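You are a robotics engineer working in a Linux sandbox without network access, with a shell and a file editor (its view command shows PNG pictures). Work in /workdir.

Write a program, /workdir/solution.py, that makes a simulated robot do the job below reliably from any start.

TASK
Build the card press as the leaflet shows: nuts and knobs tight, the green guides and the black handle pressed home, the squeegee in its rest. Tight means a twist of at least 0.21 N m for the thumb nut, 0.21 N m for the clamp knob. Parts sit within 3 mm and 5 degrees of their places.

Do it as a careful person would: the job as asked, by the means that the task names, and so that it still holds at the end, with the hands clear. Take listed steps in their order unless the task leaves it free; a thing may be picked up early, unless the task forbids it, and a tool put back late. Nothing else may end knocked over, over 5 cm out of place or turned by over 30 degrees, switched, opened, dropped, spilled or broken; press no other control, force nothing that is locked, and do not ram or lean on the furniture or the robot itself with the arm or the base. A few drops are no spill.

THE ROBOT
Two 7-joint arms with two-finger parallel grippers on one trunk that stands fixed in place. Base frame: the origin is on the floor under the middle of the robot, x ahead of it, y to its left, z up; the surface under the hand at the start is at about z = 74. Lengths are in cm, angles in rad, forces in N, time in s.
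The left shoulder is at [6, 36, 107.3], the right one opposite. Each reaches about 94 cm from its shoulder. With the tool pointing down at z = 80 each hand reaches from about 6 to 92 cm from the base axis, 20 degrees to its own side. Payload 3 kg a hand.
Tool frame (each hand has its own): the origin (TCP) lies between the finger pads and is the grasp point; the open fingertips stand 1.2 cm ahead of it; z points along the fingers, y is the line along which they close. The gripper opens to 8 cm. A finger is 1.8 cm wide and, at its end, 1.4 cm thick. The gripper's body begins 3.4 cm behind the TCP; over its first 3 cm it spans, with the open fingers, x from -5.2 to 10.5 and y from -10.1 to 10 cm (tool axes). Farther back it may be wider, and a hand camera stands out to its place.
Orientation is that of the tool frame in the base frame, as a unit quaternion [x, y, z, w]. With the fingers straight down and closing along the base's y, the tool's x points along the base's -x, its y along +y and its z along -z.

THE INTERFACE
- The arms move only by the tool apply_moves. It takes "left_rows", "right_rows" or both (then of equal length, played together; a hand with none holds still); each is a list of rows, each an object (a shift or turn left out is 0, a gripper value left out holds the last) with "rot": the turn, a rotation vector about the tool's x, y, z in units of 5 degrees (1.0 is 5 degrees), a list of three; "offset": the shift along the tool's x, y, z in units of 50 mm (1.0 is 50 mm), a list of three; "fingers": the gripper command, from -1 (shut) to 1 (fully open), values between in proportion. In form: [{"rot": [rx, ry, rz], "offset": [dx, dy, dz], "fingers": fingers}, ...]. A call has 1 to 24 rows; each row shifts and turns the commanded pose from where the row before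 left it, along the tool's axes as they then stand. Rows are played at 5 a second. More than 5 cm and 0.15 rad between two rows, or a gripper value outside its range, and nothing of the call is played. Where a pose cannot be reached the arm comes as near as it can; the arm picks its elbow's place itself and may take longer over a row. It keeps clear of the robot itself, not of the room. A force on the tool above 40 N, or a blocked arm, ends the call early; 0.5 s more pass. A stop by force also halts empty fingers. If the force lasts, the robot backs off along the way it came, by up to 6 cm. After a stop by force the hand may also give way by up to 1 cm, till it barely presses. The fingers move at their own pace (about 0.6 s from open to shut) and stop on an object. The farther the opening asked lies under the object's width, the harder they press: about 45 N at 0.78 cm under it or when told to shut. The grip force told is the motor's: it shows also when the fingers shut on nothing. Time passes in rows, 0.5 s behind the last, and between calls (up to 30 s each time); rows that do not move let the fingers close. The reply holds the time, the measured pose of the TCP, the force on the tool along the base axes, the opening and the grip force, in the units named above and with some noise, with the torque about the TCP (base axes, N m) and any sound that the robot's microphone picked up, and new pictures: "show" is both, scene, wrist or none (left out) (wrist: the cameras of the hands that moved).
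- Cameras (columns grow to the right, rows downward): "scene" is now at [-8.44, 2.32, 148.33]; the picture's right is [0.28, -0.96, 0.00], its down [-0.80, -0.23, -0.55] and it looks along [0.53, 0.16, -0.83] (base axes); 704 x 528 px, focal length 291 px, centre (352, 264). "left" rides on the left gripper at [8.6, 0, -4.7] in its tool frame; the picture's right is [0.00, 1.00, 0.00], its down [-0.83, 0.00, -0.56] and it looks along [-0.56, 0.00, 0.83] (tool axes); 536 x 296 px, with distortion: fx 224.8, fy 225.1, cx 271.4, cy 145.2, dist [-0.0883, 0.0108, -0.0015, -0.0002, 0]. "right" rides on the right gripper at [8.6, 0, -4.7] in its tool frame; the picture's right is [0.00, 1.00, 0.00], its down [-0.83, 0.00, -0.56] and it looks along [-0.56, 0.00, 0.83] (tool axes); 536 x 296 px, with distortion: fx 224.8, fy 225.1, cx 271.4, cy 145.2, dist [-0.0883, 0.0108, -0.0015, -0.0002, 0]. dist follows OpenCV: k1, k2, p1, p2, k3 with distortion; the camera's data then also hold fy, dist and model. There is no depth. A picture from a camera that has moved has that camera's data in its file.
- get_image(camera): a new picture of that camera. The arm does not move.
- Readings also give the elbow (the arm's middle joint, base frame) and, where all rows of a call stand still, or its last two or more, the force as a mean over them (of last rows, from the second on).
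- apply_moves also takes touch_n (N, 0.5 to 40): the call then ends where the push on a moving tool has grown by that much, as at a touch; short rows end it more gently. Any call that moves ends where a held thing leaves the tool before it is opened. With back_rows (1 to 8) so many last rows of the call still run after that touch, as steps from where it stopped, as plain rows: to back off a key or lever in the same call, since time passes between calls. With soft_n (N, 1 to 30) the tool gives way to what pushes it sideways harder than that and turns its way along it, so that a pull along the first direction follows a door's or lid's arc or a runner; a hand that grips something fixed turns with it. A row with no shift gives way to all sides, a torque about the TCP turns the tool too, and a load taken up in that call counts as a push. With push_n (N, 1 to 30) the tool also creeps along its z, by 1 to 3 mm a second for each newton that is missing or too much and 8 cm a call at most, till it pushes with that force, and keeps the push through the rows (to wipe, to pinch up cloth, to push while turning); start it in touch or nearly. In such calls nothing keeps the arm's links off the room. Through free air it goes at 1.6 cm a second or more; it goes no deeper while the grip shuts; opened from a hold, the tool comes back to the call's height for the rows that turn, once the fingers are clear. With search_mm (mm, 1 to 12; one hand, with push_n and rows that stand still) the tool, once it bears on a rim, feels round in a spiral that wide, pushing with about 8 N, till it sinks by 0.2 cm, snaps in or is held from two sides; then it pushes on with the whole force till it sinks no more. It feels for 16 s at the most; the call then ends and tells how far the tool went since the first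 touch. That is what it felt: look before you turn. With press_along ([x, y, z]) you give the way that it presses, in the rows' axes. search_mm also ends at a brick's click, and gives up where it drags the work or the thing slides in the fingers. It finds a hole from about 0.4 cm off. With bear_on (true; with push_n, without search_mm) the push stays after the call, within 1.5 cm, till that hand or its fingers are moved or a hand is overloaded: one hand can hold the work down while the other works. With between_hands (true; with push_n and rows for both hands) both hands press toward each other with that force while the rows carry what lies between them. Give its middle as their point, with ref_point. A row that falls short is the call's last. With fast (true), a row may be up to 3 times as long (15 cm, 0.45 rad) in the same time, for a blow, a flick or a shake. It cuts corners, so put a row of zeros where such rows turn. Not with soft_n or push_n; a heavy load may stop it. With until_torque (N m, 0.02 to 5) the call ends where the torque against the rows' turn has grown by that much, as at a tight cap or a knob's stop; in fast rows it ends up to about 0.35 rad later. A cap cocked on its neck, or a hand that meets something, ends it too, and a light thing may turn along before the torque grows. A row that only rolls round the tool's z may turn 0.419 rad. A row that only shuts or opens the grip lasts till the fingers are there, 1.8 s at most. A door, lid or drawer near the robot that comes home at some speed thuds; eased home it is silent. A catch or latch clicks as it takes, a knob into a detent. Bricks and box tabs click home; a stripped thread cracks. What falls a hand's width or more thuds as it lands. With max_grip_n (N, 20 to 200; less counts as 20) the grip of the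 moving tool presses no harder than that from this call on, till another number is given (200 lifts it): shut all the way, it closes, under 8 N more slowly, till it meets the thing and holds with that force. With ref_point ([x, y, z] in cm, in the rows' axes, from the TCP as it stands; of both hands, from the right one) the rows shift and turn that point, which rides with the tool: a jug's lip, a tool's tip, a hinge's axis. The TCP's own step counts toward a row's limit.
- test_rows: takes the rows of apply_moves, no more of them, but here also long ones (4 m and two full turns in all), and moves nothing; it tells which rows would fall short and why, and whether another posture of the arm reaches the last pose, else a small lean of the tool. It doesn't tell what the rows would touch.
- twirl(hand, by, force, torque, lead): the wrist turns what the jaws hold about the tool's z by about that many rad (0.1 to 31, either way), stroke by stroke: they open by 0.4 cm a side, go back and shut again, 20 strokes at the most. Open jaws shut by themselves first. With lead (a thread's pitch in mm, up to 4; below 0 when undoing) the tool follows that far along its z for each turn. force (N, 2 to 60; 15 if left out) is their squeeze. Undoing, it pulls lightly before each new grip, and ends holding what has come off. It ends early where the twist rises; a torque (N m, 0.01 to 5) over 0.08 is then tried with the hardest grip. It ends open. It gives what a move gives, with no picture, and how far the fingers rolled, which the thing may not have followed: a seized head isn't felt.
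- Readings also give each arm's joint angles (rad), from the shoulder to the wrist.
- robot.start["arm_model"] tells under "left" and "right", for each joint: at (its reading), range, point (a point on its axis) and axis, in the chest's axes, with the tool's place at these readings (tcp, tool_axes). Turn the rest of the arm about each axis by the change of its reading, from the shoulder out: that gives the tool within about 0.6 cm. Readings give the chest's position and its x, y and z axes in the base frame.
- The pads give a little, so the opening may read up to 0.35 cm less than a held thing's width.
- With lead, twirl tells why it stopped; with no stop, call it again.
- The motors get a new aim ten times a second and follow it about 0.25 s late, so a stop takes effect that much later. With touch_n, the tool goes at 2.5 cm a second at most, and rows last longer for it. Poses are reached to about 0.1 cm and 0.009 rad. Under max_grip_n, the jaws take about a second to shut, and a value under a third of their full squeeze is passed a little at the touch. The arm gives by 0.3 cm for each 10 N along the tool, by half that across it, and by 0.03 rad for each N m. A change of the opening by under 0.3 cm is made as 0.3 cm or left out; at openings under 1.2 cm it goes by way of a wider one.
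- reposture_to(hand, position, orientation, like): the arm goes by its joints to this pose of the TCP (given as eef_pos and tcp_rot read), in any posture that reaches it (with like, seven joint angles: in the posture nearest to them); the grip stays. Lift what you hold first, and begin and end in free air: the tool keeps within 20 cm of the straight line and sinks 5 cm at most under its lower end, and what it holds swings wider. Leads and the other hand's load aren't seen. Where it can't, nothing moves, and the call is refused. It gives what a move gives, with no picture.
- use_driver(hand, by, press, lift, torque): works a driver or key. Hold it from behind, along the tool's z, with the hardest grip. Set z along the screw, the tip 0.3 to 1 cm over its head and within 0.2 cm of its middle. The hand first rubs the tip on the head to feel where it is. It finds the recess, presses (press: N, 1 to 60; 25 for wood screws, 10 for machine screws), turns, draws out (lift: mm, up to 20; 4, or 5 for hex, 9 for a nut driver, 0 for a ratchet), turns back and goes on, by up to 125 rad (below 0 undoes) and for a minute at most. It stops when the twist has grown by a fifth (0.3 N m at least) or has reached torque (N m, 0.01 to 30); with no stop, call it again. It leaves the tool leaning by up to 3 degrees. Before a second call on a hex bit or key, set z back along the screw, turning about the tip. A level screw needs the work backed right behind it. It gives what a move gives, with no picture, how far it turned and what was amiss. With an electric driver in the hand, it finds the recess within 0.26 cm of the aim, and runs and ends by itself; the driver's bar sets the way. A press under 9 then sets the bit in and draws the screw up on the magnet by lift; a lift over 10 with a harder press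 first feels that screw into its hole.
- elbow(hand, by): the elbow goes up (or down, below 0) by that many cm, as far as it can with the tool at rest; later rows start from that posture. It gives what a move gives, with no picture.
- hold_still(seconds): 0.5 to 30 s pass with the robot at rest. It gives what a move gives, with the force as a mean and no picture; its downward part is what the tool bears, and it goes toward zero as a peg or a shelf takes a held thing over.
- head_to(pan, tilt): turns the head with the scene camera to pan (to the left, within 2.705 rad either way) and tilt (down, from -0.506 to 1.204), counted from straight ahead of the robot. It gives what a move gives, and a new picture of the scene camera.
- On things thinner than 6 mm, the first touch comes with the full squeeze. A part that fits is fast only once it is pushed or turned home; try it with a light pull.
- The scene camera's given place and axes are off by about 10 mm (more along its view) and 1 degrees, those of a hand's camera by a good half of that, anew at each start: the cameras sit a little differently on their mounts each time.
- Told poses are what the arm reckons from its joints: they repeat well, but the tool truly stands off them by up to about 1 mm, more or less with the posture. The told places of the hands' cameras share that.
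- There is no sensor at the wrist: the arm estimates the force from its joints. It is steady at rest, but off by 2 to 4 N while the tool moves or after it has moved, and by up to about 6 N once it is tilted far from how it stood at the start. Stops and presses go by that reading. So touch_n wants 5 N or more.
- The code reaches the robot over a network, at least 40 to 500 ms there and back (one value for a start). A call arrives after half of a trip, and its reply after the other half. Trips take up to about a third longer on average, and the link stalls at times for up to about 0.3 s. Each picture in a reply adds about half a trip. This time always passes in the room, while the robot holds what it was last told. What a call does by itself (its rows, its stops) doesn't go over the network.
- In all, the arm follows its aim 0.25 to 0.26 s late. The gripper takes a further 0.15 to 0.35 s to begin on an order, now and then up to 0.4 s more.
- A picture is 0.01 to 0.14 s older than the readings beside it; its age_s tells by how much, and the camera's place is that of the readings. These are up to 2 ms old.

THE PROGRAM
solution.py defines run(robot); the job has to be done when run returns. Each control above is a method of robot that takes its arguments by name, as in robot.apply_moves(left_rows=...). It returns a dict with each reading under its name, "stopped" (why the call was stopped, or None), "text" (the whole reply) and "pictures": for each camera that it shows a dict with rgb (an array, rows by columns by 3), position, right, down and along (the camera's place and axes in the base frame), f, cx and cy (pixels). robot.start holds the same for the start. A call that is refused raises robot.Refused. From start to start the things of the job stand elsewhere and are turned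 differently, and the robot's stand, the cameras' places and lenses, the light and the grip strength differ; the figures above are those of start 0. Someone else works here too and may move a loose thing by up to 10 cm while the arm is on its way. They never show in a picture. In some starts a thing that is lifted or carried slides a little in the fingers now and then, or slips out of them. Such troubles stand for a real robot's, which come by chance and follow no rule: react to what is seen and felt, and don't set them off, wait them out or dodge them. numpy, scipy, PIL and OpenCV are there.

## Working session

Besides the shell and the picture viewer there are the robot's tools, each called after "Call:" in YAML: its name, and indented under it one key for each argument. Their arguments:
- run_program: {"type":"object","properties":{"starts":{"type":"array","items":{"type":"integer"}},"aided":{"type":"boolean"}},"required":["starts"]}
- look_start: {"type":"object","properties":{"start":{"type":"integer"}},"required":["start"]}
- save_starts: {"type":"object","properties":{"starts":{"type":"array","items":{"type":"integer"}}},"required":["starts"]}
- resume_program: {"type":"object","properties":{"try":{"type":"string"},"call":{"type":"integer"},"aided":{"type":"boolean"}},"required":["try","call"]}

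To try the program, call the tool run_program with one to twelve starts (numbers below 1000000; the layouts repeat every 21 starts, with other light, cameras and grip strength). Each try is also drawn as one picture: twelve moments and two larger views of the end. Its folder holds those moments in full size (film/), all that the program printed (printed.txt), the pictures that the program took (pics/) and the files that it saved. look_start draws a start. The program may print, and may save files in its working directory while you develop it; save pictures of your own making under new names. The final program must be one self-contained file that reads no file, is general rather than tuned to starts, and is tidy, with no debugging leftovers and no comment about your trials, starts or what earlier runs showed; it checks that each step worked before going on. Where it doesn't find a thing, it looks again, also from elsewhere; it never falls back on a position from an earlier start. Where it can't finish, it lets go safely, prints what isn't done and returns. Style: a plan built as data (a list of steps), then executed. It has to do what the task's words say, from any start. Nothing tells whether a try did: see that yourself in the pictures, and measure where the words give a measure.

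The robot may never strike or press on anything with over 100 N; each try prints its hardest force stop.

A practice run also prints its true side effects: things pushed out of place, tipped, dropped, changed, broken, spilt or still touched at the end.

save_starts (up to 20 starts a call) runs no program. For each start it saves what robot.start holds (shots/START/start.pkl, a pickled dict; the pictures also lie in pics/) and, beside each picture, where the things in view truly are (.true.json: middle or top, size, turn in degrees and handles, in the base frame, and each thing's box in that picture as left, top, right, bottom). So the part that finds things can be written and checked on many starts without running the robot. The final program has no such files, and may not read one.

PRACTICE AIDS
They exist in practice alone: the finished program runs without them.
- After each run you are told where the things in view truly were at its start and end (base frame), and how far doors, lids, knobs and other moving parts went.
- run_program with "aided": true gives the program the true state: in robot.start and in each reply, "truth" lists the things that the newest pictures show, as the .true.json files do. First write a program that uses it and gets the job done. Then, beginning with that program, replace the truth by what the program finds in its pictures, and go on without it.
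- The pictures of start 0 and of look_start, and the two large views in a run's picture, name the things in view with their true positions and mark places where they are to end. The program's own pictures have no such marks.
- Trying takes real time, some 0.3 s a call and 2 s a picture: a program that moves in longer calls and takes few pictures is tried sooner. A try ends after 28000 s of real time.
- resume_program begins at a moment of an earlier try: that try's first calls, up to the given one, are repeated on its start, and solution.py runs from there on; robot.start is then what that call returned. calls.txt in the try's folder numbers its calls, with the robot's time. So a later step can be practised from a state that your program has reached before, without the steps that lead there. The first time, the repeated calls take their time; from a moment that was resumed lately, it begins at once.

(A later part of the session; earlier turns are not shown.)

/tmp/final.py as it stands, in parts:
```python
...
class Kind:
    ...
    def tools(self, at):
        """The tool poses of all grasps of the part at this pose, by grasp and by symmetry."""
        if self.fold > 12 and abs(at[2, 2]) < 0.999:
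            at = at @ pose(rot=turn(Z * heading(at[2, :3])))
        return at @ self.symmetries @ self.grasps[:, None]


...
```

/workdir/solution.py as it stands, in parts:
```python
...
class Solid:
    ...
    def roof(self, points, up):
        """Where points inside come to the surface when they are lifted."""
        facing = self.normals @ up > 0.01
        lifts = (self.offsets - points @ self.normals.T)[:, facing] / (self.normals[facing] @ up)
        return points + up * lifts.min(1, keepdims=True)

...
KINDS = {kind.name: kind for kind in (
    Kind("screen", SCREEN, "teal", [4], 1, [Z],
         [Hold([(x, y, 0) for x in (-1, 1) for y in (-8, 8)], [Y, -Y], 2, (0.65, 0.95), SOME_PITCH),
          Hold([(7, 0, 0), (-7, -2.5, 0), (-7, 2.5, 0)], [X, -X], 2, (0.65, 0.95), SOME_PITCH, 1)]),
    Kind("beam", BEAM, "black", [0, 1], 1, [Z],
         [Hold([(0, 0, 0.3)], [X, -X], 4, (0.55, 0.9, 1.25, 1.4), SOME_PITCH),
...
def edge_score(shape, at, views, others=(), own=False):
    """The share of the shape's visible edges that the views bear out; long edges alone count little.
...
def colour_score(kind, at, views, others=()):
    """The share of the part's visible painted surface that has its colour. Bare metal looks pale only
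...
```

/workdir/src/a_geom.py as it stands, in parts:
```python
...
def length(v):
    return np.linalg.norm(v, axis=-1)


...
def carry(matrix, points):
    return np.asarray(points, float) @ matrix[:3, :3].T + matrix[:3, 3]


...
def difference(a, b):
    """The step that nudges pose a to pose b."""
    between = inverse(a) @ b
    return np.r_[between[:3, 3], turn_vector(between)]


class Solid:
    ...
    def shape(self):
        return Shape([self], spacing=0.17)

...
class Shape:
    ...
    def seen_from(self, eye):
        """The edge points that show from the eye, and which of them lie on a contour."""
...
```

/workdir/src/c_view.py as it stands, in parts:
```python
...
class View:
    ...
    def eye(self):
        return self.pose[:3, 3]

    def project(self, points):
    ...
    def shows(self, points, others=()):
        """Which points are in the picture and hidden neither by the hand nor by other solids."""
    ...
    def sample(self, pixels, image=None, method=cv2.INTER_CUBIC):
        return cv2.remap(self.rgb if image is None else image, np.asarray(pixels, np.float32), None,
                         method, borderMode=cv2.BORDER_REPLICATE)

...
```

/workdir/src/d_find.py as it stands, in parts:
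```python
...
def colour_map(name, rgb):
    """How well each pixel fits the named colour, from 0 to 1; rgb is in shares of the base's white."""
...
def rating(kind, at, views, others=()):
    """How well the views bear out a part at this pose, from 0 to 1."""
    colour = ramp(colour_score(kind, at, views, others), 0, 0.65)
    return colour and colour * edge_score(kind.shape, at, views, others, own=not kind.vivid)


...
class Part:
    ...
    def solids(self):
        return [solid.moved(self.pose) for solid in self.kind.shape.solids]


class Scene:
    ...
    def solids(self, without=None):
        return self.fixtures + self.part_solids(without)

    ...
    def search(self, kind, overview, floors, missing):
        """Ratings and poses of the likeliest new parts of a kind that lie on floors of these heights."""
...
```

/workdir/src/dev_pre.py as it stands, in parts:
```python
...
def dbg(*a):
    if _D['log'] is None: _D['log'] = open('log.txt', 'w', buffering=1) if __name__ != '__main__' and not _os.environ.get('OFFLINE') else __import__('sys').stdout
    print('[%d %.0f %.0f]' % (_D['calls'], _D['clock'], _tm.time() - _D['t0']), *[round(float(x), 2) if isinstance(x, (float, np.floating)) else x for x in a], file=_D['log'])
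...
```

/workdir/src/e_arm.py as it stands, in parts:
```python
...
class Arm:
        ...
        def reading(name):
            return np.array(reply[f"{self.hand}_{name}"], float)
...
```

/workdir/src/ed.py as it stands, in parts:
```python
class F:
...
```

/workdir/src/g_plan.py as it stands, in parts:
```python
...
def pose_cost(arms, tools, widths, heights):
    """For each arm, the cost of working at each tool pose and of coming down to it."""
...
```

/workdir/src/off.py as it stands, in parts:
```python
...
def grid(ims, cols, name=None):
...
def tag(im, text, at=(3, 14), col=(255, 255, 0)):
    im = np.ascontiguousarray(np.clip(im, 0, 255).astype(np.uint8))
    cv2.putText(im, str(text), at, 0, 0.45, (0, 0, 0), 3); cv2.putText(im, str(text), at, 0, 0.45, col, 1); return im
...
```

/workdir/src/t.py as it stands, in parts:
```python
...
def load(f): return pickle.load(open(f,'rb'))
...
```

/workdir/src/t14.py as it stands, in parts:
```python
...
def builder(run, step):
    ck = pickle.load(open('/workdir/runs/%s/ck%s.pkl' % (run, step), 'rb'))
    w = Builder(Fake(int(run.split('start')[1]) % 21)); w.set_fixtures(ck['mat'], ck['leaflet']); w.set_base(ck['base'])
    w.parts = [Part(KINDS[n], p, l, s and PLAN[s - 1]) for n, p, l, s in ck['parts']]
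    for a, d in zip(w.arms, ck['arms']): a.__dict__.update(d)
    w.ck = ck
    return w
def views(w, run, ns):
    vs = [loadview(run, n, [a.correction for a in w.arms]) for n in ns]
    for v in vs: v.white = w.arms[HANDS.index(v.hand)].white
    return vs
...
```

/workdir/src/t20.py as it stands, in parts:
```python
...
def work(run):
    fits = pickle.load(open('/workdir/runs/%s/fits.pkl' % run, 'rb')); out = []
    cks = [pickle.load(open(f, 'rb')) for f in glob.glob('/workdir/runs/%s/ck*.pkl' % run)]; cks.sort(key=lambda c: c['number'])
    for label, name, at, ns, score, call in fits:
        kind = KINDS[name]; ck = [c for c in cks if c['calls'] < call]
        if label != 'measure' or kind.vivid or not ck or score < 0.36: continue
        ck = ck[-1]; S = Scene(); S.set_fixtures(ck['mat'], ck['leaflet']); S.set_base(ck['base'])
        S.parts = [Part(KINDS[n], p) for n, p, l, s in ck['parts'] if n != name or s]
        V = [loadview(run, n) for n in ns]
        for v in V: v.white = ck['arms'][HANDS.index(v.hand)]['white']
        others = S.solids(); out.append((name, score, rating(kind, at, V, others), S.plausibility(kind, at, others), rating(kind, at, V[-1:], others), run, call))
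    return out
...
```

```bash
cd /workdir/src && export OMP_NUM_THREADS=1 OPENBLAS_NUM_THREADS=1; grep -n "seen_from" *.py | cut -c1-190; python3 - <<'E'
from ed import F
with F('a_geom.py') as r:
    r('"""The edge points that show from the eye, and which of them lie on a contour."""', '"""The numbers of the edge points that show from the eye."""')
    r("return index, contour[index]", "return index")
with F('b_model.py') as r:
    r("PAD = 0.3 * Z\n", "")
with F('c_view.py') as r:
    r("solid.shape.seen_from(self.eye)[0]", "solid.shape.seen_from(self.eye)")
    r("index, contour = shape.seen_from", "index = shape.seen_from")
    r("self.index, self.contour = index[shown], contour[shown]", "self.index = index[shown]")
with F('d_find.py') as r:
    r("kind.shape.seen_from(500 * rest[2, :3])[0]]", "kind.shape.seen_from(500 * rest[2, :3])]")
    r("index, _ = shape.seen_from", "index = shape.seen_from")
    r('''    shades = [colour_map(kind.colour, view.sample(view.project(points)[None])[0] / view.white)[view.shows(points, others)]
              for view in views]
''', '''    shades = [colour_map(kind.colour, view.colours(points, others) / view.white) for view in views]
''')
with F('c_view.py') as r:
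    r('''    def unexplained(self, solids):''', '''    def colours(self, points, others=()):
        """The colours of those of the points that show."""
        return self.sample(self.project(points)[None])[0][self.shows(points, others)]

    def unexplained(self, solids):''')
with F('f_world.py') as r:
    r('''                points = carry(self.base, face)
                whites.extend(view.sample(view.project(points)[None])[0][view.shows(points)])
''', '''                whites.extend(view.colours(carry(self.base, face)))
''')
with F('off.py') as r:
    r("index, _ = shape.seen_from", "index = shape.seen_from")
with F('e_arm.py') as r:
    r('''        self.force, self.torque = reading("ft_force"), reading("ft_torque")
        self.width, self.squeeze = float(reading("grip_width")), float(reading("gripper_force"))
        self.joints, self.elbow = np.degrees(reading("joint angles")), reading("elbow")
        self.stopped, self.text = reply["stopped"] or "", reply["text"]
        self.snaps += bool(re.search("heard:.*snap", self.text))
''', '''        dbg_read(self, reading, reply)
        self.joints, self.elbow = np.degrees(reading("joint angles")), reading("elbow")
        self.width, self.stopped = float(reading("grip_width")), reply["stopped"] or ""
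        self.snaps += bool(re.search("heard:.*snap", reply["text"]))
''')
    r(''' or "push_n" in options or "soft_n" in options:''', ''' or "push_n" in options:''')
    r('''            way[:, 2, 3] += ndimage.uniform_filter1d(ndimage.maximum_filter1d(rise, 9, mode="nearest"), 7, mode="nearest")
''', '''            rise = ndimage.maximum_filter1d(rise, 9, mode="nearest")
            way[:, 2, 3] += ndimage.uniform_filter1d(rise, 7, mode="nearest")
''')
with F('g_plan.py') as r:
    r('''    costs[:, allowed] = pose_cost(arms, tools[allowed].reshape(-1, 4, 4), widths, heights).reshape(len(arms), -1, tools.shape[1])
''', '''    flat = pose_cost(arms, tools[allowed].reshape(-1, 4, 4), widths, heights)
    costs[:, allowed] = flat.reshape(len(arms), -1, tools.shape[1])
''')
with F('h_skill.py') as r:
    r('''        change = difference(before, part.pose)
        dbg('follow', change)
        if length(change[:3]) > 0.4 or length(change[3:]) > 8 or rating(kind, part.pose, [view], self.solids(part)) < 0.18:
''', '''        change, score = difference(before, part.pose), rating(kind, part.pose, [view], self.solids(part))
        dbg('follow', change)
        if length(change[:3]) > 0.4 or length(change[3:]) > 8 or score < 0.18:
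''')
open('dev_pre.py', 'a').write('''def dbg_read(arm, reading, reply):
    arm.force, arm.torque, arm.squeeze, arm.text = reading("ft_force"), reading("ft_torque"), float(reading("gripper_force")), reply["text"]
''')
E
./build.sh x_run.py x_opt.py; python3 f1.py 3 4 | cut -c1-200; df -h /workdir | tail -1; du -sh /workdir/runs
```

```text
a_geom.py:222:    def seen_from(self, eye):
c_view.py:71:                points = solid.shape.points[solid.shape.seen_from(self.eye)[0]]
c_view.py:98:        index, contour = shape.seen_from(carry(inverse(at), view.eye))
d_find.py:104:            top = floor + np.median(carry(rest, kind.shape.points[kind.shape.seen_from(500 * rest[2, :3])[0]])[:, 2])
d_find.py:131:        index, _ = shape.seen_from(carry(inverse(at), 500 * Z))
off.py:30:    index, _ = shape.seen_from(carry(inverse(at), view.eye))
t19.py:14:    top = S.table + .6 + np.median(carry(rest, kind.shape.points[kind.shape.seen_from(500 * rest[2, :3])[0]])[:, 2]); print(top)
== 3 leaflet [19.38  0.41 -2.9 ] tilt 0.0/112 yaw -1.7 score 0.44 73s
!! guide 3 sc 0.30 [0.3] col 0.77 err [ 0.1  -0.01  0.1 ] tilt 114/114 3.0s
== 4 leaflet [24.39  0.26 -2.9 ] tilt 0.0/-107 yaw -0.0 score 0.45 73s
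!! guide 3 sc 0.39 [0.2] col 0.87 err [-0.18  0.04  0.15] tilt 114/114 3.1s
/dev/vda        252G  4.0G   78G   5% /
2.6G	/workdir/runs
```

Call:
run_program:
  starts: [21,22,23,24,25,26,27,28,29,30]
  aided: true

```text
start 21: the program ran to its end; ended at 2052 s after 658 calls; force stops 0; side effects: none; picture: runs/020_start21/film.png
truly, at the start (base frame, cm): bearing block middle [66.0, 12.5, 75.4], turned 0.0 degrees; bearing cover middle [51.4, -21.8, 75.0], turned 17.0 degrees; bearing block middle [51.5, -3.0, 75.9], turned -90.0 degrees; bearing cover middle [57.7, -19.7, 75.3], turned -13.0 degrees; hinge beam middle [41.5, 52.0, 77.1], turned -90.0 degrees; small screen middle [59.8, 60.8, 76.3], turned 119.0 degrees; clamp bar middle [61.0, -6.0, 75.3], turned -90.0 degrees; card squeegee middle [35.0, 52.0, 77.8], turned -90.0 degrees; thumb nut middle [50.8, 3.7, 75.6], turned 5.0 degrees; thumb nut middle [32.8, -0.1, 75.6], turned -38.0 degrees; clamp knob middle [37.5, -18.4, 75.8], turned 109.0 degrees; clamp knob middle [48.6, -8.7, 75.8], turned -62.0 degrees; screen guide middle [30.5, 23.3, 75.1], turned -154.0 degrees; screen guide middle [31.2, -22.6, 75.1], turned -159.0 degrees; screen guide middle [66.6, -5.5, 75.1], turned 129.0 degrees; screen guide middle [29.8, -14.5, 75.3], turned -176.0 degrees
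truly, at the end (base frame, cm): bearing block middle [59.0, 33.5, 77.9], turned 90.0 degrees; bearing cover middle [59.0, 33.5, 79.3], turned 90.0 degrees; bearing block middle [58.9, 12.4, 77.9], turned 90.0 degrees; bearing cover middle [58.9, 12.5, 79.3], turned 90.0 degrees; hinge beam middle [56.5, 22.7, 79.1], turned -90.0 degrees; small screen middle [47.5, 22.9, 78.7], turned -90.0 degrees; clamp bar middle [56.3, 22.7, 79.3], turned -90.0 degrees; card squeegee middle [35.3, 23.1, 79.8], turned 90.0 degrees; thumb nut middle [61.0, 12.4, 80.5], turned 23.0 degrees; thumb nut middle [61.1, 33.4, 80.5], turned -139.0 degrees; clamp knob middle [56.4, 28.2, 80.7], turned 140.0 degrees; clamp knob middle [56.3, 17.2, 80.7], turned -128.0 degrees; screen guide middle [38.7, 28.5, 77.4], turned -68.0 degrees; screen guide middle [38.7, 17.5, 77.4], turned 9.0 degrees; screen guide middle [42.9, 13.2, 77.4], turned -104.0 degrees; screen guide middle [43.0, 32.8, 77.4], turned -80.0 degrees
Setback: the bar does not sit in its place
The card press is built.

start 22: the program ran to its end; ended at 2068 s after 728 calls; force stops 0; side effects: none; picture: runs/020_start22/film.png
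truly, at the start (base frame, cm): bearing block middle [51.5, -7.0, 75.9], turned -90.0 degrees; bearing cover middle [61.2, -13.1, 75.3], turned 100.0 degrees; bearing block middle [51.5, -13.0, 75.9], turned -90.0 degrees; bearing cover middle [45.7, -37.1, 74.4], turned 41.0 degrees; hinge beam middle [41.5, 42.0, 77.1], turned -90.0 degrees; small screen middle [56.0, 38.6, 76.3], turned -74.0 degrees; clamp bar middle [63.0, -26.6, 75.3], turned 44.0 degrees; card squeegee middle [33.6, 48.7, 77.6], turned 83.0 degrees; thumb nut middle [61.2, -7.4, 75.6], turned 76.0 degrees; thumb nut middle [43.3, -7.1, 75.6], turned -93.0 degrees; clamp knob middle [31.1, -19.4, 75.1], turned -127.0 degrees; clamp knob middle [49.1, -34.9, 74.9], turned -159.0 degrees; screen guide middle [32.9, -8.5, 76.2], turned 16.0 degrees; screen guide middle [41.4, -17.8, 76.0], turned 73.0 degrees; screen guide middle [34.3, -27.1, 76.0], turned 154.0 degrees; screen guide middle [33.2, -31.8, 75.1], turned 172.0 degrees
truly, at the end (base frame, cm): bearing block middle [58.9, 2.5, 77.9], turned 90.0 degrees; bearing cover middle [58.8, 2.5, 79.3], turned -90.0 degrees; bearing block middle [58.9, 23.5, 77.9], turned 90.0 degrees; bearing cover middle [58.8, 23.5, 79.3], turned 90.0 degrees; hinge beam middle [56.5, 12.9, 79.1], turned -90.0 degrees; small screen middle [47.5, 13.0, 78.7], turned -90.0 degrees; clamp bar middle [56.3, 12.9, 79.3], turned 89.0 degrees; card squeegee middle [35.3, 13.0, 79.8], turned -90.0 degrees; thumb nut middle [61.0, 2.5, 80.5], turned 33.0 degrees; thumb nut middle [61.0, 23.5, 80.5], turned -123.0 degrees; clamp knob middle [56.3, 7.4, 80.7], turned -130.0 degrees; clamp knob middle [56.3, 18.4, 80.7], turned 177.0 degrees; screen guide middle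 [42.9, 22.8, 77.4], turned -81.0 degrees; screen guide middle [38.7, 18.5, 77.4], turned -34.0 degrees; screen guide middle [42.9, 3.2, 77.4], turned -134.0 degrees; screen guide middle [38.7, 7.5, 77.4], turned 4.0 degrees
Setback: the left hand did not get there: stopped in row 19 (left hand): the held thing left the tool; the commanded pose is now the measured one
Setback: the screen is not in the fingers
The card press is built.

start 23: the program ran to its end; ended at 2310 s after 689 calls; force stops 0; side effects: none; picture: runs/020_start23/film.png
truly, at the start (base frame, cm): bearing block middle [43.7, -6.8, 75.9], turned -168.0 degrees; bearing cover middle [56.0, -35.8, 74.4], turned -84.0 degrees; bearing block middle [39.9, -16.9, 75.9], turned 171.0 degrees; bearing cover middle [46.5, -25.0, 75.3], turned -90.0 degrees; hinge beam middle [36.5, 42.0, 77.1], turned -90.0 degrees; small screen middle [57.8, 48.6, 76.3], turned -176.0 degrees; clamp bar middle [56.0, -16.0, 75.3], turned -90.0 degrees; card squeegee middle [30.0, 42.0, 77.8], turned -90.0 degrees; thumb nut middle [34.8, -5.7, 75.6], turned 46.0 degrees; thumb nut middle [49.1, -7.5, 75.6], turned 178.0 degrees; clamp knob middle [65.2, -19.3, 74.9], turned -114.0 degrees; clamp knob middle [61.6, -11.8, 74.9], turned 126.0 degrees; screen guide middle [35.2, -11.4, 76.0], turned -2.0 degrees; screen guide middle [32.1, -36.5, 75.1], turned -63.0 degrees; screen guide middle [33.2, -31.2, 75.1], turned -120.0 degrees; screen guide middle [38.5, -31.7, 75.1], turned 152.0 degrees
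truly, at the end (base frame, cm): bearing block middle [53.9, 2.5, 77.9], turned 90.0 degrees; bearing cover middle [54.0, 23.6, 79.3], turned 90.0 degrees; bearing block middle [53.9, 23.5, 77.9], turned 90.0 degrees; bearing cover middle [54.0, 2.4, 79.3], turned -90.0 degrees; hinge beam middle [51.5, 12.9, 79.1], turned -90.0 degrees; small screen middle [42.5, 13.0, 78.7], turned -91.0 degrees; clamp bar middle [51.3, 12.9, 79.3], turned -90.0 degrees; card squeegee middle [30.5, 13.2, 79.8], turned 90.0 degrees; thumb nut middle [56.1, 23.5, 80.5], turned 52.0 degrees; thumb nut middle [56.0, 2.5, 80.5], turned 133.0 degrees; clamp knob middle [51.4, 18.4, 80.7], turned -114.0 degrees; clamp knob middle [51.3, 7.4, 80.7], turned -47.0 degrees; screen guide middle [38.0, 22.8, 77.4], turned -101.0 degrees; screen guide middle [33.8, 18.5, 77.4], turned -159.0 degrees; screen guide middle [37.9, 3.2, 77.4], turned -94.0 degrees; screen guide middle [33.7, 7.5, 77.4], turned -142.0 degrees
Setback: the bar does not sit in its place
Setback: the knob is not where it was
The card press is built.

start 24: the program ran to its end; ended at 2187 s after 628 calls; force stops 0; side effects: none; picture: runs/020_start24/film.png
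truly, at the start (base frame, cm): bearing block middle [48.6, -7.2, 75.9], turned 168.0 degrees; bearing cover middle [51.5, -19.0, 75.3], turned -90.0 degrees; bearing block middle [55.2, -13.3, 75.9], turned 111.0 degrees; bearing cover middle [46.4, -36.6, 74.4], turned 178.0 degrees; hinge beam middle [41.5, 42.0, 77.1], turned -90.0 degrees; small screen middle [57.8, 46.2, 76.3], turned -97.0 degrees; clamp bar middle [65.1, -36.3, 74.4], turned 159.0 degrees; card squeegee middle [35.0, 42.0, 77.8], turned -90.0 degrees; thumb nut middle [31.0, -5.7, 75.1], turned -15.0 degrees; thumb nut middle [42.9, -5.4, 75.6], turned -17.0 degrees; clamp knob middle [59.9, -23.5, 75.8], turned -177.0 degrees; clamp knob middle [69.7, -17.7, 74.9], turned -15.0 degrees; screen guide middle [55.8, -4.7, 76.0], turned -115.0 degrees; screen guide middle [67.6, -12.5, 75.1], turned 29.0 degrees; screen guide middle [37.1, -29.0, 76.0], turned 127.0 degrees; screen guide middle [71.9, -31.2, 75.1], turned 27.0 degrees
truly, at the end (base frame, cm): bearing block middle [58.9, 23.4, 77.9], turned -90.0 degrees; bearing cover middle [58.8, 2.4, 79.3], turned 90.0 degrees; bearing block middle [58.9, 2.4, 77.9], turned 90.0 degrees; bearing cover middle [58.8, 23.4, 79.3], turned -90.0 degrees; hinge beam middle [56.5, 12.9, 79.1], turned -90.0 degrees; small screen middle [47.4, 13.0, 78.7], turned -90.0 degrees; clamp bar middle [56.2, 12.8, 79.3], turned 90.0 degrees; card squeegee middle [35.4, 13.1, 79.8], turned 90.0 degrees; thumb nut middle [61.0, 23.4, 80.5], turned -32.0 degrees; thumb nut middle [60.9, 2.4, 80.5], turned -44.0 degrees; clamp knob middle [56.3, 18.4, 80.7], turned -62.0 degrees; clamp knob middle [56.3, 7.4, 80.7], turned -40.0 degrees; screen guide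 middle [38.7, 18.5, 77.4], turned -30.0 degrees; screen guide middle [42.8, 3.2, 77.4], turned -33.0 degrees; screen guide middle [38.6, 7.5, 77.4], turned -51.0 degrees; screen guide middle [42.9, 22.7, 77.4], turned -30.0 degrees
Setback: the block is not where it was
The card press is built.

start 25: the program ran to its end; ended at 1895 s after 569 calls; force stops 0; side effects: none; picture: runs/020_start25/film.png
truly, at the start (base frame, cm): bearing block middle [61.5, 3.0, 75.9], turned -90.0 degrees; bearing cover middle [70.9, -18.7, 75.3], turned 176.0 degrees; bearing block middle [63.5, -3.4, 75.9], turned 164.0 degrees; bearing cover middle [55.2, -25.5, 74.4], turned -72.0 degrees; hinge beam middle [52.1, 57.2, 77.1], turned 93.0 degrees; small screen middle [71.2, 56.7, 76.3], turned -171.0 degrees; clamp bar middle [76.8, -4.2, 75.2], turned 170.0 degrees; card squeegee middle [45.0, 52.0, 77.8], turned -90.0 degrees; thumb nut middle [53.0, 5.0, 75.6], turned -90.0 degrees; thumb nut middle [56.9, -1.0, 75.6], turned -92.0 degrees; clamp knob middle [54.6, -10.4, 75.8], turned 49.0 degrees; clamp knob middle [65.4, -19.2, 75.8], turned 158.0 degrees; screen guide middle [39.8, 24.7, 75.1], turned -138.0 degrees; screen guide middle [42.9, -2.2, 76.2], turned 1.0 degrees; screen guide middle [61.8, -10.9, 76.0], turned 115.0 degrees; screen guide middle [77.9, -18.5, 75.1], turned 10.0 degrees
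truly, at the end (base frame, cm): bearing block middle [68.9, 12.4, 77.9], turned 90.0 degrees; bearing cover middle [68.9, 33.4, 79.3], turned 90.0 degrees; bearing block middle [68.9, 33.5, 77.9], turned -90.0 degrees; bearing cover middle [68.9, 12.5, 79.3], turned 90.0 degrees; hinge beam middle [66.5, 22.9, 79.1], turned -90.0 degrees; small screen middle [57.5, 22.9, 78.7], turned -90.0 degrees; clamp bar middle [66.3, 22.9, 79.3], turned -90.0 degrees; card squeegee middle [45.4, 23.1, 79.8], turned -90.0 degrees; thumb nut middle [71.0, 33.4, 80.5], turned 118.0 degrees; thumb nut middle [71.0, 12.4, 80.5], turned -141.0 degrees; clamp knob middle [66.3, 17.4, 80.7], turned -136.0 degrees; clamp knob middle [66.3, 28.4, 80.7], turned -65.0 degrees; screen guide middle [52.9, 13.2, 77.4], turned -23.0 degrees; screen guide middle [52.9, 32.8, 77.4], turned 172.0 degrees; screen guide middle [48.7, 28.5, 77.4], turned 31.0 degrees; screen guide middle [48.7, 17.5, 77.4], turned 8.0 degrees
The card press is built.

start 26: the program ran to its end; ended at 2752 s after 1225 calls; force stops 1, the hardest at 40 N; side effects: none; picture: runs/020_start26/film.png
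truly, at the start (base frame, cm): bearing block middle [53.0, 4.1, 75.9], turned -4.0 degrees; bearing cover middle [51.0, -4.2, 75.3], turned 143.0 degrees; bearing block middle [55.0, -21.6, 75.6], turned 15.0 degrees; bearing cover middle [39.8, -12.2, 75.3], turned -179.0 degrees; hinge beam middle [41.5, 52.0, 77.1], turned -90.0 degrees; small screen middle [58.9, 61.0, 76.3], turned 56.0 degrees; clamp bar middle [71.7, -6.6, 74.9], turned -143.0 degrees; card squeegee middle [33.0, 51.5, 77.6], turned 95.0 degrees; thumb nut middle [30.5, 1.0, 75.3], turned -97.0 degrees; thumb nut middle [43.0, -0.5, 75.6], turned -90.0 degrees; clamp knob middle [48.0, -18.1, 75.8], turned 3.0 degrees; clamp knob middle [36.9, -21.0, 75.3], turned -120.0 degrees; screen guide middle [29.9, 13.2, 75.1], turned -123.0 degrees; screen guide middle [33.3, -14.4, 76.0], turned -169.0 degrees; screen guide middle [30.3, -16.3, 75.1], turned 138.0 degrees; screen guide middle [42.8, -23.0, 75.1], turned 134.0 degrees
truly, at the end (base frame, cm): bearing block middle [59.0, 12.4, 77.9], turned 90.0 degrees; bearing cover middle [59.1, 12.5, 79.3], turned -90.0 degrees; bearing block middle [59.0, 33.5, 77.9], turned 90.0 degrees; bearing cover middle [58.9, 33.4, 79.3], turned -90.0 degrees; hinge beam middle [56.5, 22.9, 79.1], turned -90.0 degrees; small screen middle [58.9, 61.0, 76.3], turned 56.0 degrees; clamp bar middle [71.7, -6.6, 74.9], turned -143.0 degrees; card squeegee middle [33.0, 51.5, 77.6], turned 95.0 degrees; thumb nut middle [30.5, 1.0, 75.3], turned -97.0 degrees; thumb nut middle [43.0, -0.5, 75.6], turned -90.0 degrees; clamp knob middle [48.0, -18.1, 75.8], turned 3.0 degrees; clamp knob middle [36.9, -21.1, 75.2], turned -121.0 degrees; screen guide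 middle [29.9, 13.2, 75.1], turned -123.0 degrees; screen guide middle [33.2, -14.5, 76.0], turned -149.0 degrees; screen guide middle [30.3, -16.3, 75.1], turned 138.0 degrees; screen guide middle [42.8, -23.0, 75.1], turned 134.0 degrees
Setback: the fingers met something on the way to the beam
Setback: the fingers met something on the way to the beam
Setback: the cover is not where it was
Setback: the cover is not where it was
Setback: a cover is not to be seen
Setback: the cover is not where it was
Setback: a cover is not to be seen
Setback: a cover is not to be seen
Setback: a cover is not to be seen
Setback: a cover is not to be seen
Setback: a cover is not to be seen
Setback: a cover is not to be seen
Setback: a cover is not to be seen
Not done: cover, nut, nut, guide, guide, guide, guide, screen, bar, knob, knob, handle, squeegee

start 27: the program ran to its end; ended at 1852 s after 561 calls; force stops 0; side effects: none; picture: runs/020_start27/film.png
truly, at the start (base frame, cm): bearing block middle [53.3, 1.7, 75.9], turned 87.0 degrees; bearing cover middle [47.7, -16.6, 75.3], turned -16.0 degrees; bearing block middle [41.0, -27.3, 75.0], turned -80.0 degrees; bearing cover middle [28.5, -26.1, 75.1], turned -28.0 degrees; hinge beam middle [36.5, 47.0, 77.1], turned -90.0 degrees; small screen middle [51.0, 47.0, 76.3], turned -90.0 degrees; clamp bar middle [60.4, -11.9, 75.3], turned -143.0 degrees; card squeegee middle [30.0, 47.0, 77.8], turned -90.0 degrees; thumb nut middle [26.1, -5.0, 74.9], turned 111.0 degrees; thumb nut middle [42.6, -6.1, 75.6], turned -101.0 degrees; clamp knob middle [37.0, -14.5, 75.8], turned 53.0 degrees; clamp knob middle [47.6, -26.8, 75.3], turned -5.0 degrees; screen guide middle [25.1, 2.6, 75.3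], turned 130.0 degrees; screen guide middle [28.1, -14.9, 76.0], turned 167.0 degrees; screen guide middle [48.6, -9.8, 76.0], turned 16.0 degrees; screen guide middle [31.0, -19.7, 76.8], turned -90.0 degrees
truly, at the end (base frame, cm): bearing block middle [53.8, 7.5, 77.9], turned 90.0 degrees; bearing cover middle [53.9, 7.5, 79.3], turned -90.0 degrees; bearing block middle [53.9, 28.5, 77.9], turned -90.0 degrees; bearing cover middle [53.9, 28.5, 79.3], turned -90.0 degrees; hinge beam middle [51.5, 17.9, 79.1], turned -90.0 degrees; small screen middle [42.4, 18.1, 78.7], turned -90.0 degrees; clamp bar middle [51.2, 17.9, 79.3], turned -90.0 degrees; card squeegee middle [30.3, 18.1, 79.8], turned 90.0 degrees; thumb nut middle [55.9, 28.5, 80.5], turned -152.0 degrees; thumb nut middle [55.9, 7.5, 80.5], turned -66.0 degrees; clamp knob middle [51.2, 12.4, 80.7], turned -86.0 degrees; clamp knob middle [51.3, 23.4, 80.7], turned 24.0 degrees; screen guide middle [33.6, 23.5, 77.4], turned -103.0 degrees; screen guide middle [37.8, 8.2, 77.4], turned -35.0 degrees; screen guide middle [33.6, 12.5, 77.4], turned -10.0 degrees; screen guide middle [37.8, 27.8, 77.4], turned -110.0 degrees
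The card press is built.

start 28: the program ran to its end; ended at 2120 s after 736 calls; force stops 0; side effects: none; picture: runs/020_start28/film.png
truly, at the start (base frame, cm): bearing block middle [49.8, 6.1, 75.9], turned 80.0 degrees; bearing cover middle [41.9, -27.9, 74.4], turned 14.0 degrees; bearing block middle [69.1, -3.5, 75.0], turned 60.0 degrees; bearing cover middle [60.4, -20.4, 75.2], turned -53.0 degrees; hinge beam middle [41.5, 52.0, 77.1], turned -90.0 degrees; small screen middle [58.4, 56.4, 76.3], turned 163.0 degrees; clamp bar middle [61.0, -6.0, 75.3], turned -90.0 degrees; card squeegee middle [35.0, 52.0, 77.8], turned -90.0 degrees; thumb nut middle [60.7, 5.8, 75.6], turned -110.0 degrees; thumb nut middle [43.0, -0.5, 75.6], turned -90.0 degrees; clamp knob middle [51.6, -4.4, 75.8], turned -45.0 degrees; clamp knob middle [67.8, -17.3, 74.9], turned -139.0 degrees; screen guide middle [32.8, 3.3, 76.0], turned -79.0 degrees; screen guide middle [51.5, -23.7, 75.1], turned 155.0 degrees; screen guide middle [39.1, -4.7, 76.2], turned -54.0 degrees; screen guide middle [29.9, -5.2, 75.1], turned -93.0 degrees
truly, at the end (base frame, cm): bearing block middle [59.0, 12.4, 77.9], turned 90.0 degrees; bearing cover middle [58.8, 12.4, 79.3], turned 90.0 degrees; bearing block middle [58.8, 33.5, 77.9], turned -90.0 degrees; bearing cover middle [59.0, 33.5, 79.3], turned -90.0 degrees; hinge beam middle [56.5, 22.8, 79.1], turned -90.0 degrees; small screen middle [47.5, 22.8, 78.7], turned -90.0 degrees; clamp bar middle [56.4, 22.8, 79.3], turned -90.0 degrees; card squeegee middle [35.4, 23.0, 79.8], turned 90.0 degrees; thumb nut middle [61.0, 12.4, 80.5], turned 167.0 degrees; thumb nut middle [61.0, 33.4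, 80.5], turned 11.0 degrees; clamp knob middle [56.4, 17.3, 80.7], turned 136.0 degrees; clamp knob middle [56.3, 28.3, 80.7], turned -5.0 degrees; screen guide middle [42.9, 13.2, 77.4], turned -170.0 degrees; screen guide middle [38.7, 28.5, 77.4], turned 179.0 degrees; screen guide middle [42.9, 32.8, 77.4], turned 113.0 degrees; screen guide middle [38.7, 17.5, 77.4], turned 42.0 degrees
Setback: the fingers met something on the way to the guide
Setback: the fingers met something on the way to the guide
Setback: the squeegee is not in the fingers
The card press is built.

start 29: the program ran to its end; ended at 2256 s after 721 calls; force stops 0; side effects: none; picture: runs/020_start29/film.png
truly, at the start (base frame, cm): bearing block middle [71.5, 3.0, 75.9], turned -90.0 degrees; bearing cover middle [51.9, -14.9, 75.3], turned -143.0 degrees; bearing block middle [90.8, -10.0, 75.0], turned 71.0 degrees; bearing cover middle [64.2, -18.0, 75.3], turned 109.0 degrees; hinge beam middle [64.5, 52.8, 77.1], turned 81.0 degrees; small screen middle [82.6, 58.1, 76.3], turned -38.0 degrees; clamp bar middle [81.0, -6.0, 75.3], turned -90.0 degrees; card squeegee middle [52.1, 49.5, 77.6], turned 84.0 degrees; thumb nut middle [76.0, -1.8, 75.6], turned 178.0 degrees; thumb nut middle [63.0, -0.5, 75.6], turned -90.0 degrees; clamp knob middle [74.6, -26.5, 74.9], turned -56.0 degrees; clamp knob middle [68.9, -24.9, 74.9], turned -147.0 degrees; screen guide middle [62.5, 4.7, 76.0], turned -84.0 degrees; screen guide middle [69.5, -4.2, 76.0], turned 120.0 degrees; screen guide middle [60.7, -11.8, 76.0], turned -155.0 degrees; screen guide middle [55.3, -24.7, 75.1], turned -138.0 degrees
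truly, at the end (base frame, cm): bearing block middle [78.9, 12.4, 77.9], turned -90.0 degrees; bearing cover middle [79.0, 33.4, 79.3], turned -90.0 degrees; bearing block middle [79.0, 33.4, 77.9], turned -90.0 degrees; bearing cover middle [79.0, 12.5, 79.3], turned 90.0 degrees; hinge beam middle [76.6, 22.9, 79.1], turned -90.0 degrees; small screen middle [67.6, 22.9, 78.7], turned -90.0 degrees; clamp bar middle [76.3, 22.9, 79.3], turned -90.0 degrees; card squeegee middle [55.4, 23.1, 79.8], turned 90.0 degrees; thumb nut middle [81.1, 33.5, 80.5], turned 42.0 degrees; thumb nut middle [81.1, 12.5, 80.5], turned -10.0 degrees; clamp knob middle [76.4, 28.4, 80.7], turned 30.0 degrees; clamp knob middle [76.4, 17.4, 80.7], turned -157.0 degrees; screen guide middle [63.0, 32.8, 77.4], turned 53.0 degrees; screen guide middle [58.8, 17.5, 77.4], turned -173.0 degrees; screen guide middle [58.8, 28.5, 77.4], turned 167.0 degrees; screen guide middle [63.0, 13.2, 77.4], turned -63.0 degrees
Setback: the nut is not in the fingers
The card press is built.

start 30: the program ran to its end; ended at 1870 s after 571 calls; force stops 0; side effects: none; picture: runs/020_start30/film.png
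truly, at the start (base frame, cm): bearing block middle [46.8, 5.6, 75.9], turned -60.0 degrees; bearing cover middle [63.5, -15.5, 74.4], turned 142.0 degrees; bearing block middle [52.3, -26.1, 75.0], turned -21.0 degrees; bearing cover middle [65.6, -4.9, 74.4], turned 164.0 degrees; hinge beam middle [36.5, 52.0, 77.1], turned -90.0 degrees; small screen middle [56.1, 58.0, 76.3], turned -21.0 degrees; clamp bar middle [56.0, -6.0, 75.3], turned -90.0 degrees; card squeegee middle [30.0, 52.0, 77.8], turned -90.0 degrees; thumb nut middle [38.0, 5.0, 75.6], turned -90.0 degrees; thumb nut middle [36.3, -0.2, 75.6], turned -53.0 degrees; clamp knob middle [39.0, -11.8, 75.8], turned -61.0 degrees; clamp knob middle [47.9, -16.5, 75.8], turned -30.0 degrees; screen guide middle [62.1, 5.1, 75.3], turned 4.0 degrees; screen guide middle [25.5, -14.6, 75.3], turned -124.0 degrees; screen guide middle [31.7, -25.3, 75.1], turned -109.0 degrees; screen guide middle [25.3, -0.6, 75.1], turned 92.0 degrees
truly, at the end (base frame, cm): bearing block middle [54.0, 12.5, 77.9], turned 90.0 degrees; bearing cover middle [53.9, 33.5, 79.3], turned -90.0 degrees; bearing block middle [53.9, 33.4, 77.9], turned 90.0 degrees; bearing cover middle [54.0, 12.5, 79.3], turned 90.0 degrees; hinge beam middle [51.6, 22.9, 79.1], turned -90.0 degrees; small screen middle [42.7, 23.0, 78.7], turned -90.0 degrees; clamp bar middle [51.4, 23.0, 79.3], turned -90.0 degrees; card squeegee middle [30.4, 23.1, 79.8], turned 90.0 degrees; thumb nut middle [56.0, 12.5, 80.5], turned 10.0 degrees; thumb nut middle [56.0, 33.5, 80.5], turned 147.0 degrees; clamp knob middle [51.4, 28.4, 80.7], turned 166.0 degrees; clamp knob middle [51.4, 17.4, 80.7], turned -76.0 degrees; screen guide middle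 [37.9, 32.8, 77.4], turned 170.0 degrees; screen guide middle [33.7, 28.5, 77.4], turned 70.0 degrees; screen guide middle [37.9, 13.2, 77.4], turned 30.0 degrees; screen guide middle [33.7, 17.5, 77.4], turned -146.0 degrees
The card press is built.
```

```bash
cd /workdir/src; cat lg.sh; grep -nE "STEP|SETBACK|measure|found|RESULT|miss|stops so far: 1.*passed" ../runs/020_start26/log.txt | sed -n 10,75p | cut -c1-230
```

```text
#!/bin/bash
# lg.sh RUN from_call to_call [all]: compact log
awk -v a=$2 -v b=$3 '{n=substr($1,2)+0} n>=a && n<=b' /workdir/runs/$1/log.txt | { if [ -z "$4" ]; then grep -v "^\S* \S* \S*     [lr] \(elbow\|[0-9]\)[^sh]*\(width[^sh]*\)\?$" | grep -v " elbow "; else cat; fi; } | sed -e 's/^\[\([0-9]*\) [^]]*\] */\1 /' -e 's/ T \[[^]]*\]//' -e 's/stopped in row \([0-9]*\) ([a-z]* hand)/stop\1/' -e 's/; the commanded pose.*//' -e 's/the force on the tool changed by as much as was asked/touch/' -e 's/stops so far.*//' -e 's/  */ /g' | cut -c1-${W:-200}
79:[65 106 433] found handle 1 0.72 [ 53.45 -11.11  76.91] tilt 0.0/-146 yaw 178.2; 0.08 [ 27.16 -10.82  76.58] tilt 3.4/-171 yaw -169.3;
81:[65 106 433] === STEP 0 block
84:[65 106 436] miss block [-5.98 -8.38 -2.   -0.   -0.   86.14] [53.0, 4.1, 75.9]
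92:[71 148 457] measure block 0.74 [0.77 0.29] [52.96  4.07 75.84] tilt 0.0/-142 yaw -93.9 moved [-0.01 -0.02 -0.05] mid [52.96  4.07 75.84]
96:[73 152 460] measure block 0.81 [0.77 0.29 0.77] [52.96  4.07 75.83] tilt 0.0/-176 yaw -93.9 moved [-0.01  0.   -0.  ] mid [52.96  4.07 75.83]
118:[88 179 488] measure block 0.79 [0.73 0.73] [58.93 12.39 77.81] tilt 0.0/-153 yaw 0.0 moved [-0.   -0.03 -0.04] mid [58.93 12.39 77.81]
119:[88 179 488] miss block [-0.01 -0.06 -0.08  0.   -0.   -0.11] [59.0, 12.4, 77.9]
120:[88 179 488] RESULT block [ 0.06 -0.08  0.    0.11]
122:[88 179 488] === STEP 1 block
124:[88 179 489] miss block [ -4.07 -55.08  -2.36   9.48   6.72 -74.27] [59.0, 12.4, 77.9]
130:[92 190 495] measure block 0.77 [0.76 0.73] [ 54.94 -21.63  75.54] tilt 10.9/-92 yaw 106.0 moved [-0.    0.01  0.01] mid [ 54.94 -21.63  75.54]
134:[94 195 499] measure block 0.75 [0.73 0.73 0.75] [ 54.94 -21.63  75.56] tilt 11.0/-90 yaw 105.9 moved [ 0.   -0.    0.02] mid [ 54.94 -21.63  75.56]
156:[109 223 528] measure block 0.79 [0.74 0.73] [59.04 33.53 77.82] tilt 0.0/159 yaw -179.4 moved [-0.03  0.03 -0.13] mid [59.04 33.53 77.82]
157:[109 223 528] miss block [ 0.08  0.05 -0.08  0.   -0.    0.61] [59.1, 33.6, 77.9]
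158:[109 223 528] RESULT block [ 0.1  -0.08  0.    0.61]
160:[109 223 528] === STEP 2 beam
162:[109 223 529] miss beam [-15.12  28.96  -2.15   0.    -0.    -0.03] [41.5, 52.0, 77.1]
168:[113 232 536] measure beam 0.42 [0.67 0.16] [42.52 51.99 75.84] tilt 0.0/-106 yaw -0.1 moved [-0.04  0.04  0.08] mid [41.42 51.99 77.04]
172:[115 237 540] measure beam 0.38 [0.66 0.14 0.32] [42.56 51.97 75.8 ] tilt 0.0/-172 yaw -0.1 moved [ 0.05 -0.02 -0.04] mid [41.46 51.97 77.  ]
176:[117 242 543] SETBACK the fingers met something on the way to the beam
216:[155 297 618] found squeegee 1
218:[155 297 618] miss beam [-15.1   28.99  -2.11   0.    -0.    -0.07] [41.5, 52.0, 77.1]
224:[159 335 638] measure beam 0.67 [0.65 0.58] [42.56 51.98 75.81] tilt 0.0/106 yaw -0.0 moved [-0.    0.01  0.  ] mid [41.46 51.98 77.01]
228:[161 339 642] measure beam 0.64 [0.63 0.56 0.57] [42.58 52.   75.8 ] tilt 0.0/-42 yaw -0.0 moved [ 0.02  0.02 -0.  ] mid [41.48 52.   77.  ]
231:[163 342 644]     l 6 {'touch_n': 8}  [42.56 52.02 76.98] e [-0.02  0.02  0.33] [ 0.1  0.1 -0.1] F [0. 1. 1.] T [-0.21  0.03 -0.08] w 5.37 0 J-9/19/-10 stops so far: 1, the hardest at 40 N stopped in row 6 (left hand): the for
232:[163 342 644] SETBACK the fingers met something on the way to the beam
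272:[201 397 717] found squeegee 1
274:[201 397 717] miss beam [-15.08  29.03  -2.12   0.     0.     0.  ] [41.5, 52.0, 77.1]
280:[205 435 735] measure beam 0.39 [0.68 0.1 ] [42.54 51.97 75.81] tilt 0.0/-141 yaw -0.1 moved [-0.04 -0.03  0.01] mid [41.44 51.97 77.01]
284:[207 440 739] measure beam 0.38 [0.65 0.09 0.38] [42.59 51.95 75.77] tilt 0.0/121 yaw -0.1 moved [ 0.05 -0.02 -0.04] mid [41.49 51.95 76.97]
307:[223 471 763] measure beam 0.38 [0.04 0.88] [57.5  22.83 77.87] tilt 0.0/-103 yaw -0.1 moved [-0.18 -0.03  0.  ] mid [56.4  22.83 79.07]
308:[223 471 763] miss beam [-0.16 -0.14 -0.04  0.   -0.   -0.13] [56.5, 22.8, 79.1]
309:[223 471 763] RESULT beam [ 0.21 -0.04  0.    0.13]
311:[223 471 763] === STEP 3 cover
314:[223 471 764] miss cover [ -8.05 -16.68  -3.95   0.    -0.    52.62] [51.0, -4.2, 75.3]
320:[227 482 770] measure cover 0.59 [0.19 0.69] [50.95 -4.21 75.35] tilt 0.0/66 yaw 52.7 moved [ 0.01  0.01 -0.  ] mid [50.95 -4.21 75.35]
324:[229 485 772] measure cover 0.72 [0.19 0.69 0.79] [50.95 -4.21 75.36] tilt 0.0/53 yaw 52.7 moved [0.   0.   0.01] mid [50.95 -4.21 75.36]
347:[245 512 794] measure cover nothing
348:[245 512 794] SETBACK the cover is not where it was
389:[284 570 858] found squeegee 1
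390:[284 570 885] found cover 1 0.64 [59.04 12.48 79.33] tilt 0.0/-31 yaw -0.4; 0.13 [52.84 20.02 78.05] tilt 90.0/-180 yaw -90.0; 0.12 [59.46 10.85 77.74] tilt 143.2/-90 yaw -0.2;
393:[284 570 886] miss cover [ 0.1   0.02  0.01  0.    0.   -0.37] [59.1, 12.5, 79.3]
401:[290 616 908] measure cover 0.53 [0.36 0.36] [59.05 12.48 79.31] tilt 0.0/129 yaw -0.5 moved [ 0.01 -0.   -0.02] mid [59.05 12.48 79.31]
405:[292 620 911] measure cover 0.53 [0.37 0.3  0.47] [59.07 12.47 79.3 ] tilt 0.0/-12 yaw -0.5 moved [ 0.02 -0.01 -0.01] mid [59.07 12.47 79.3 ]
427:[307 642 928] measure cover 0.52 [0.37 0.31] [59.05 12.48 79.33] tilt 0.0/135 yaw -0.2 moved [ 0.02  0.06 -0.  ] mid [59.05 12.48 79.33]
428:[307 642 928] miss cover [ 0.1   0.01  0.02  0.   -0.   -0.18] [59.1, 12.5, 79.3]
429:[307 642 928] RESULT cover [0.1  0.02 0.   0.18]
431:[307 642 928] === STEP 4 cover
433:[307 642 929] miss cover [-19.25 -45.7   -3.96  -0.    -0.   -88.76] [59.1, 12.5, 79.3]
439:[311 651 934] measure cover 0.82 [0.76 0.56] [ 39.75 -12.23  75.33] tilt 0.0/41 yaw 91.3 moved [ 0.04 -0.01 -0.03] mid [ 39.75 -12.23  75.33]
443:[313 655 936] measure cover 0.81 [0.75 0.53 0.78] [ 39.76 -12.23  75.36] tilt 0.0/-14 yaw 91.4 moved [ 0.01 -0.    0.04] mid [ 39.76 -12.23  75.36]
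465:[328 682 962] measure cover 0.34 [0.35 0.04] [58.89 33.4  79.28] tilt 0.0/7 yaw -179.7 moved [-0.1  -0.02 -0.05] mid [58.89 33.4  79.28]
466:[328 682 962] SETBACK the cover is not where it was
506:[366 738 1028] found squeegee 1
507:[366 738 1036] found guide 1 0.48 [ 33.46 -14.65  76.23] tilt 114.0/150 yaw -29.5;
508:[366 738 1058] found cover 1 0.37 [58.87 33.4  79.29] tilt 0.0/11 yaw -179.6; 0.14 [36.9  19.86 78.6 ] tilt 72.7/180 yaw -88.0; 0.11 [52.84 20.6  78.07] tilt 90.0/-180 yaw -89.7;
513:[370 775 1076] measure cover nothing
552:[408 832 1141] found squeegee 1 0.12 [34.79 -8.33 78.3 ] tilt 49.2/-1 yaw 2.4; 0.09 [35.06 -0.49 77.88] tilt 122.3/-1 yaw -177.9;
553:[408 832 1163] found cover 1 0.42 [58.87 33.4  79.29] tilt 0.0/79 yaw -179.5; 0.30 [35.06 20.98 77.25] tilt 176.9/-75 yaw -90.3; 0.17 [61.84 28.48 77.21] tilt 0.0/-173 yaw 90.2;
558:[412 869 1181] measure cover nothing
564:[417 881 1187] measure cover nothing
569:[421 888 1192] measure cover 0.15 [0.11 0.24] [61.62 28.53 77.18] tilt 2.1/-103 yaw 90.6 moved [-0.22  0.05 -0.03] mid [61.62 28.53 77.18]
574:[425 898 1198] measure cover 0.14 [0.25 0.12] [74.89  3.74 80.17] tilt 70.8/-121 yaw 6.7 moved [-0.17  0.33 -0.29] mid [74.89  3.74 80.17]
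575:[425 898 1198] SETBACK a cover is not to be seen
615:[463 954 1266] found squeegee 1
616:[463 954 1289] found cover 1 0.17 [75.31  3.74 80.34] tilt 92.3/-77 yaw 9.1; 0.15 [70.2  15.99 75.33] tilt 67.4/7 yaw 96.8; 0.11 [52.86 20.17 78.02] tilt 90.0/180 yaw -90.1;
```

```bash
cd /workdir/src; export OMP_NUM_THREADS=1 OPENBLAS_NUM_THREADS=1; cat > t21.py <<'E'
from t14 import *
import solution; solution.dbg = lambda *a: 0
ims = []
for a in sys.argv[1:]:
    run, call = a.split(':'); call = int(call)
    cks = [pickle.load(open(f, 'rb')) for f in glob.glob('/workdir/runs/%s/ck*.pkl' % run)]
    w = builder(run, max([c['number'] for c in cks if c['calls'] < call], default=0))
    for label, name, at, ns, score, c in pickle.load(open('/workdir/runs/%s/fits.pkl' % run, 'rb')):
        if c != call: continue
        kind = KINDS[name]; w.parts = [p for p in w.parts if p.kind is not kind or p.seated]; others = w.solids()
        for v in views(w, run, ns):
            pts = carry(at, kind.painted[0].roof(kind.paint, at[2, :3]) if kind.colour == "pale" else kind.paint)
            rgb = np.median(v.colours(pts, others), 0) / v.white; L = np.log(rgb + .02)
            print(a, name, v.n, v.hand, 'white', v.white.round(0), 'rgb', rgb, 'red %.2f blue %.2f' % (L[0] - L[1], L[2] - L[1]), 'col %.2f edge %.2f own %.2f' % (colour_score(kind, at, [v], others), edge_score(kind.shape, at, [v], others), edge_score(kind.shape, at, [v], others, True)))
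            ims.append(tag(cv2.resize(v.raw, None, fx=.7, fy=.7, interpolation=cv2.INTER_AREA), '%s v%d' % (name, v.n)))
grid(ims, 4, 'a')
E
python3 t21.py 020_start26:113 020_start26:223 020_start26:227 020_start26:245 020_start26:328 020_start26:71
```

```text
020_start26:113 beam 47 left white [254. 254. 254.] rgb [0.33 0.32 0.31] red 0.00 blue -0.04 col 0.64 edge 0.68 own 0.68
020_start26:113 beam 48 left white [254. 254. 254.] rgb [0.79 0.77 0.73] red 0.02 blue -0.06 col 0.18 edge 0.57 own 0.57
020_start26:223 beam 94 left white [254. 254. 254.] rgb [0.83 0.8  0.76] red 0.03 blue -0.05 col 0.05 edge 0.48 own 0.48
020_start26:223 beam 95 left white [254. 254. 254.] rgb [0.4  0.4  0.39] red 0.01 blue -0.03 col 0.65 edge 0.81 own 0.88
020_start26:227 cover 96 left white [254. 254. 254.] rgb [0.73 0.71 0.66] red 0.03 blue -0.07 col 0.17 edge 0.74 own 0.74
020_start26:227 cover 97 left white [254. 254. 254.] rgb [1. 1. 1.] red -0.00 blue 0.00 col 0.83 edge 0.69 own 0.69
020_start26:245 cover 101 left white [254. 254. 254.] rgb [0.61 0.59 0.53] red 0.04 blue -0.10 col 0.04 edge 0.51 own 0.53
020_start26:245 cover 102 left white [254. 254. 254.] rgb [0.65 0.62 0.56] red 0.04 blue -0.10 col 0.07 edge 0.50 own 0.53
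020_start26:328 cover 133 left white [254. 254. 254.] rgb [1. 1. 1.] red -0.00 blue 0.00 col 0.94 edge 0.51 own 0.32
020_start26:328 cover 134 left white [254. 254. 254.] rgb [0.75 0.72 0.66] red 0.04 blue -0.10 col 0.03 edge 0.69 own 0.65
020_start26:71 block 33 left white [254. 254. 254.] rgb [0.28 0.45 0.74] red -0.44 blue 0.49 col 0.95 edge 0.77 own 0.77
020_start26:71 block 34 left white [254. 254. 254.] rgb [0.65 0.71 0.88] red -0.09 blue 0.22 col 0.26 edge 0.72 own 0.72
```

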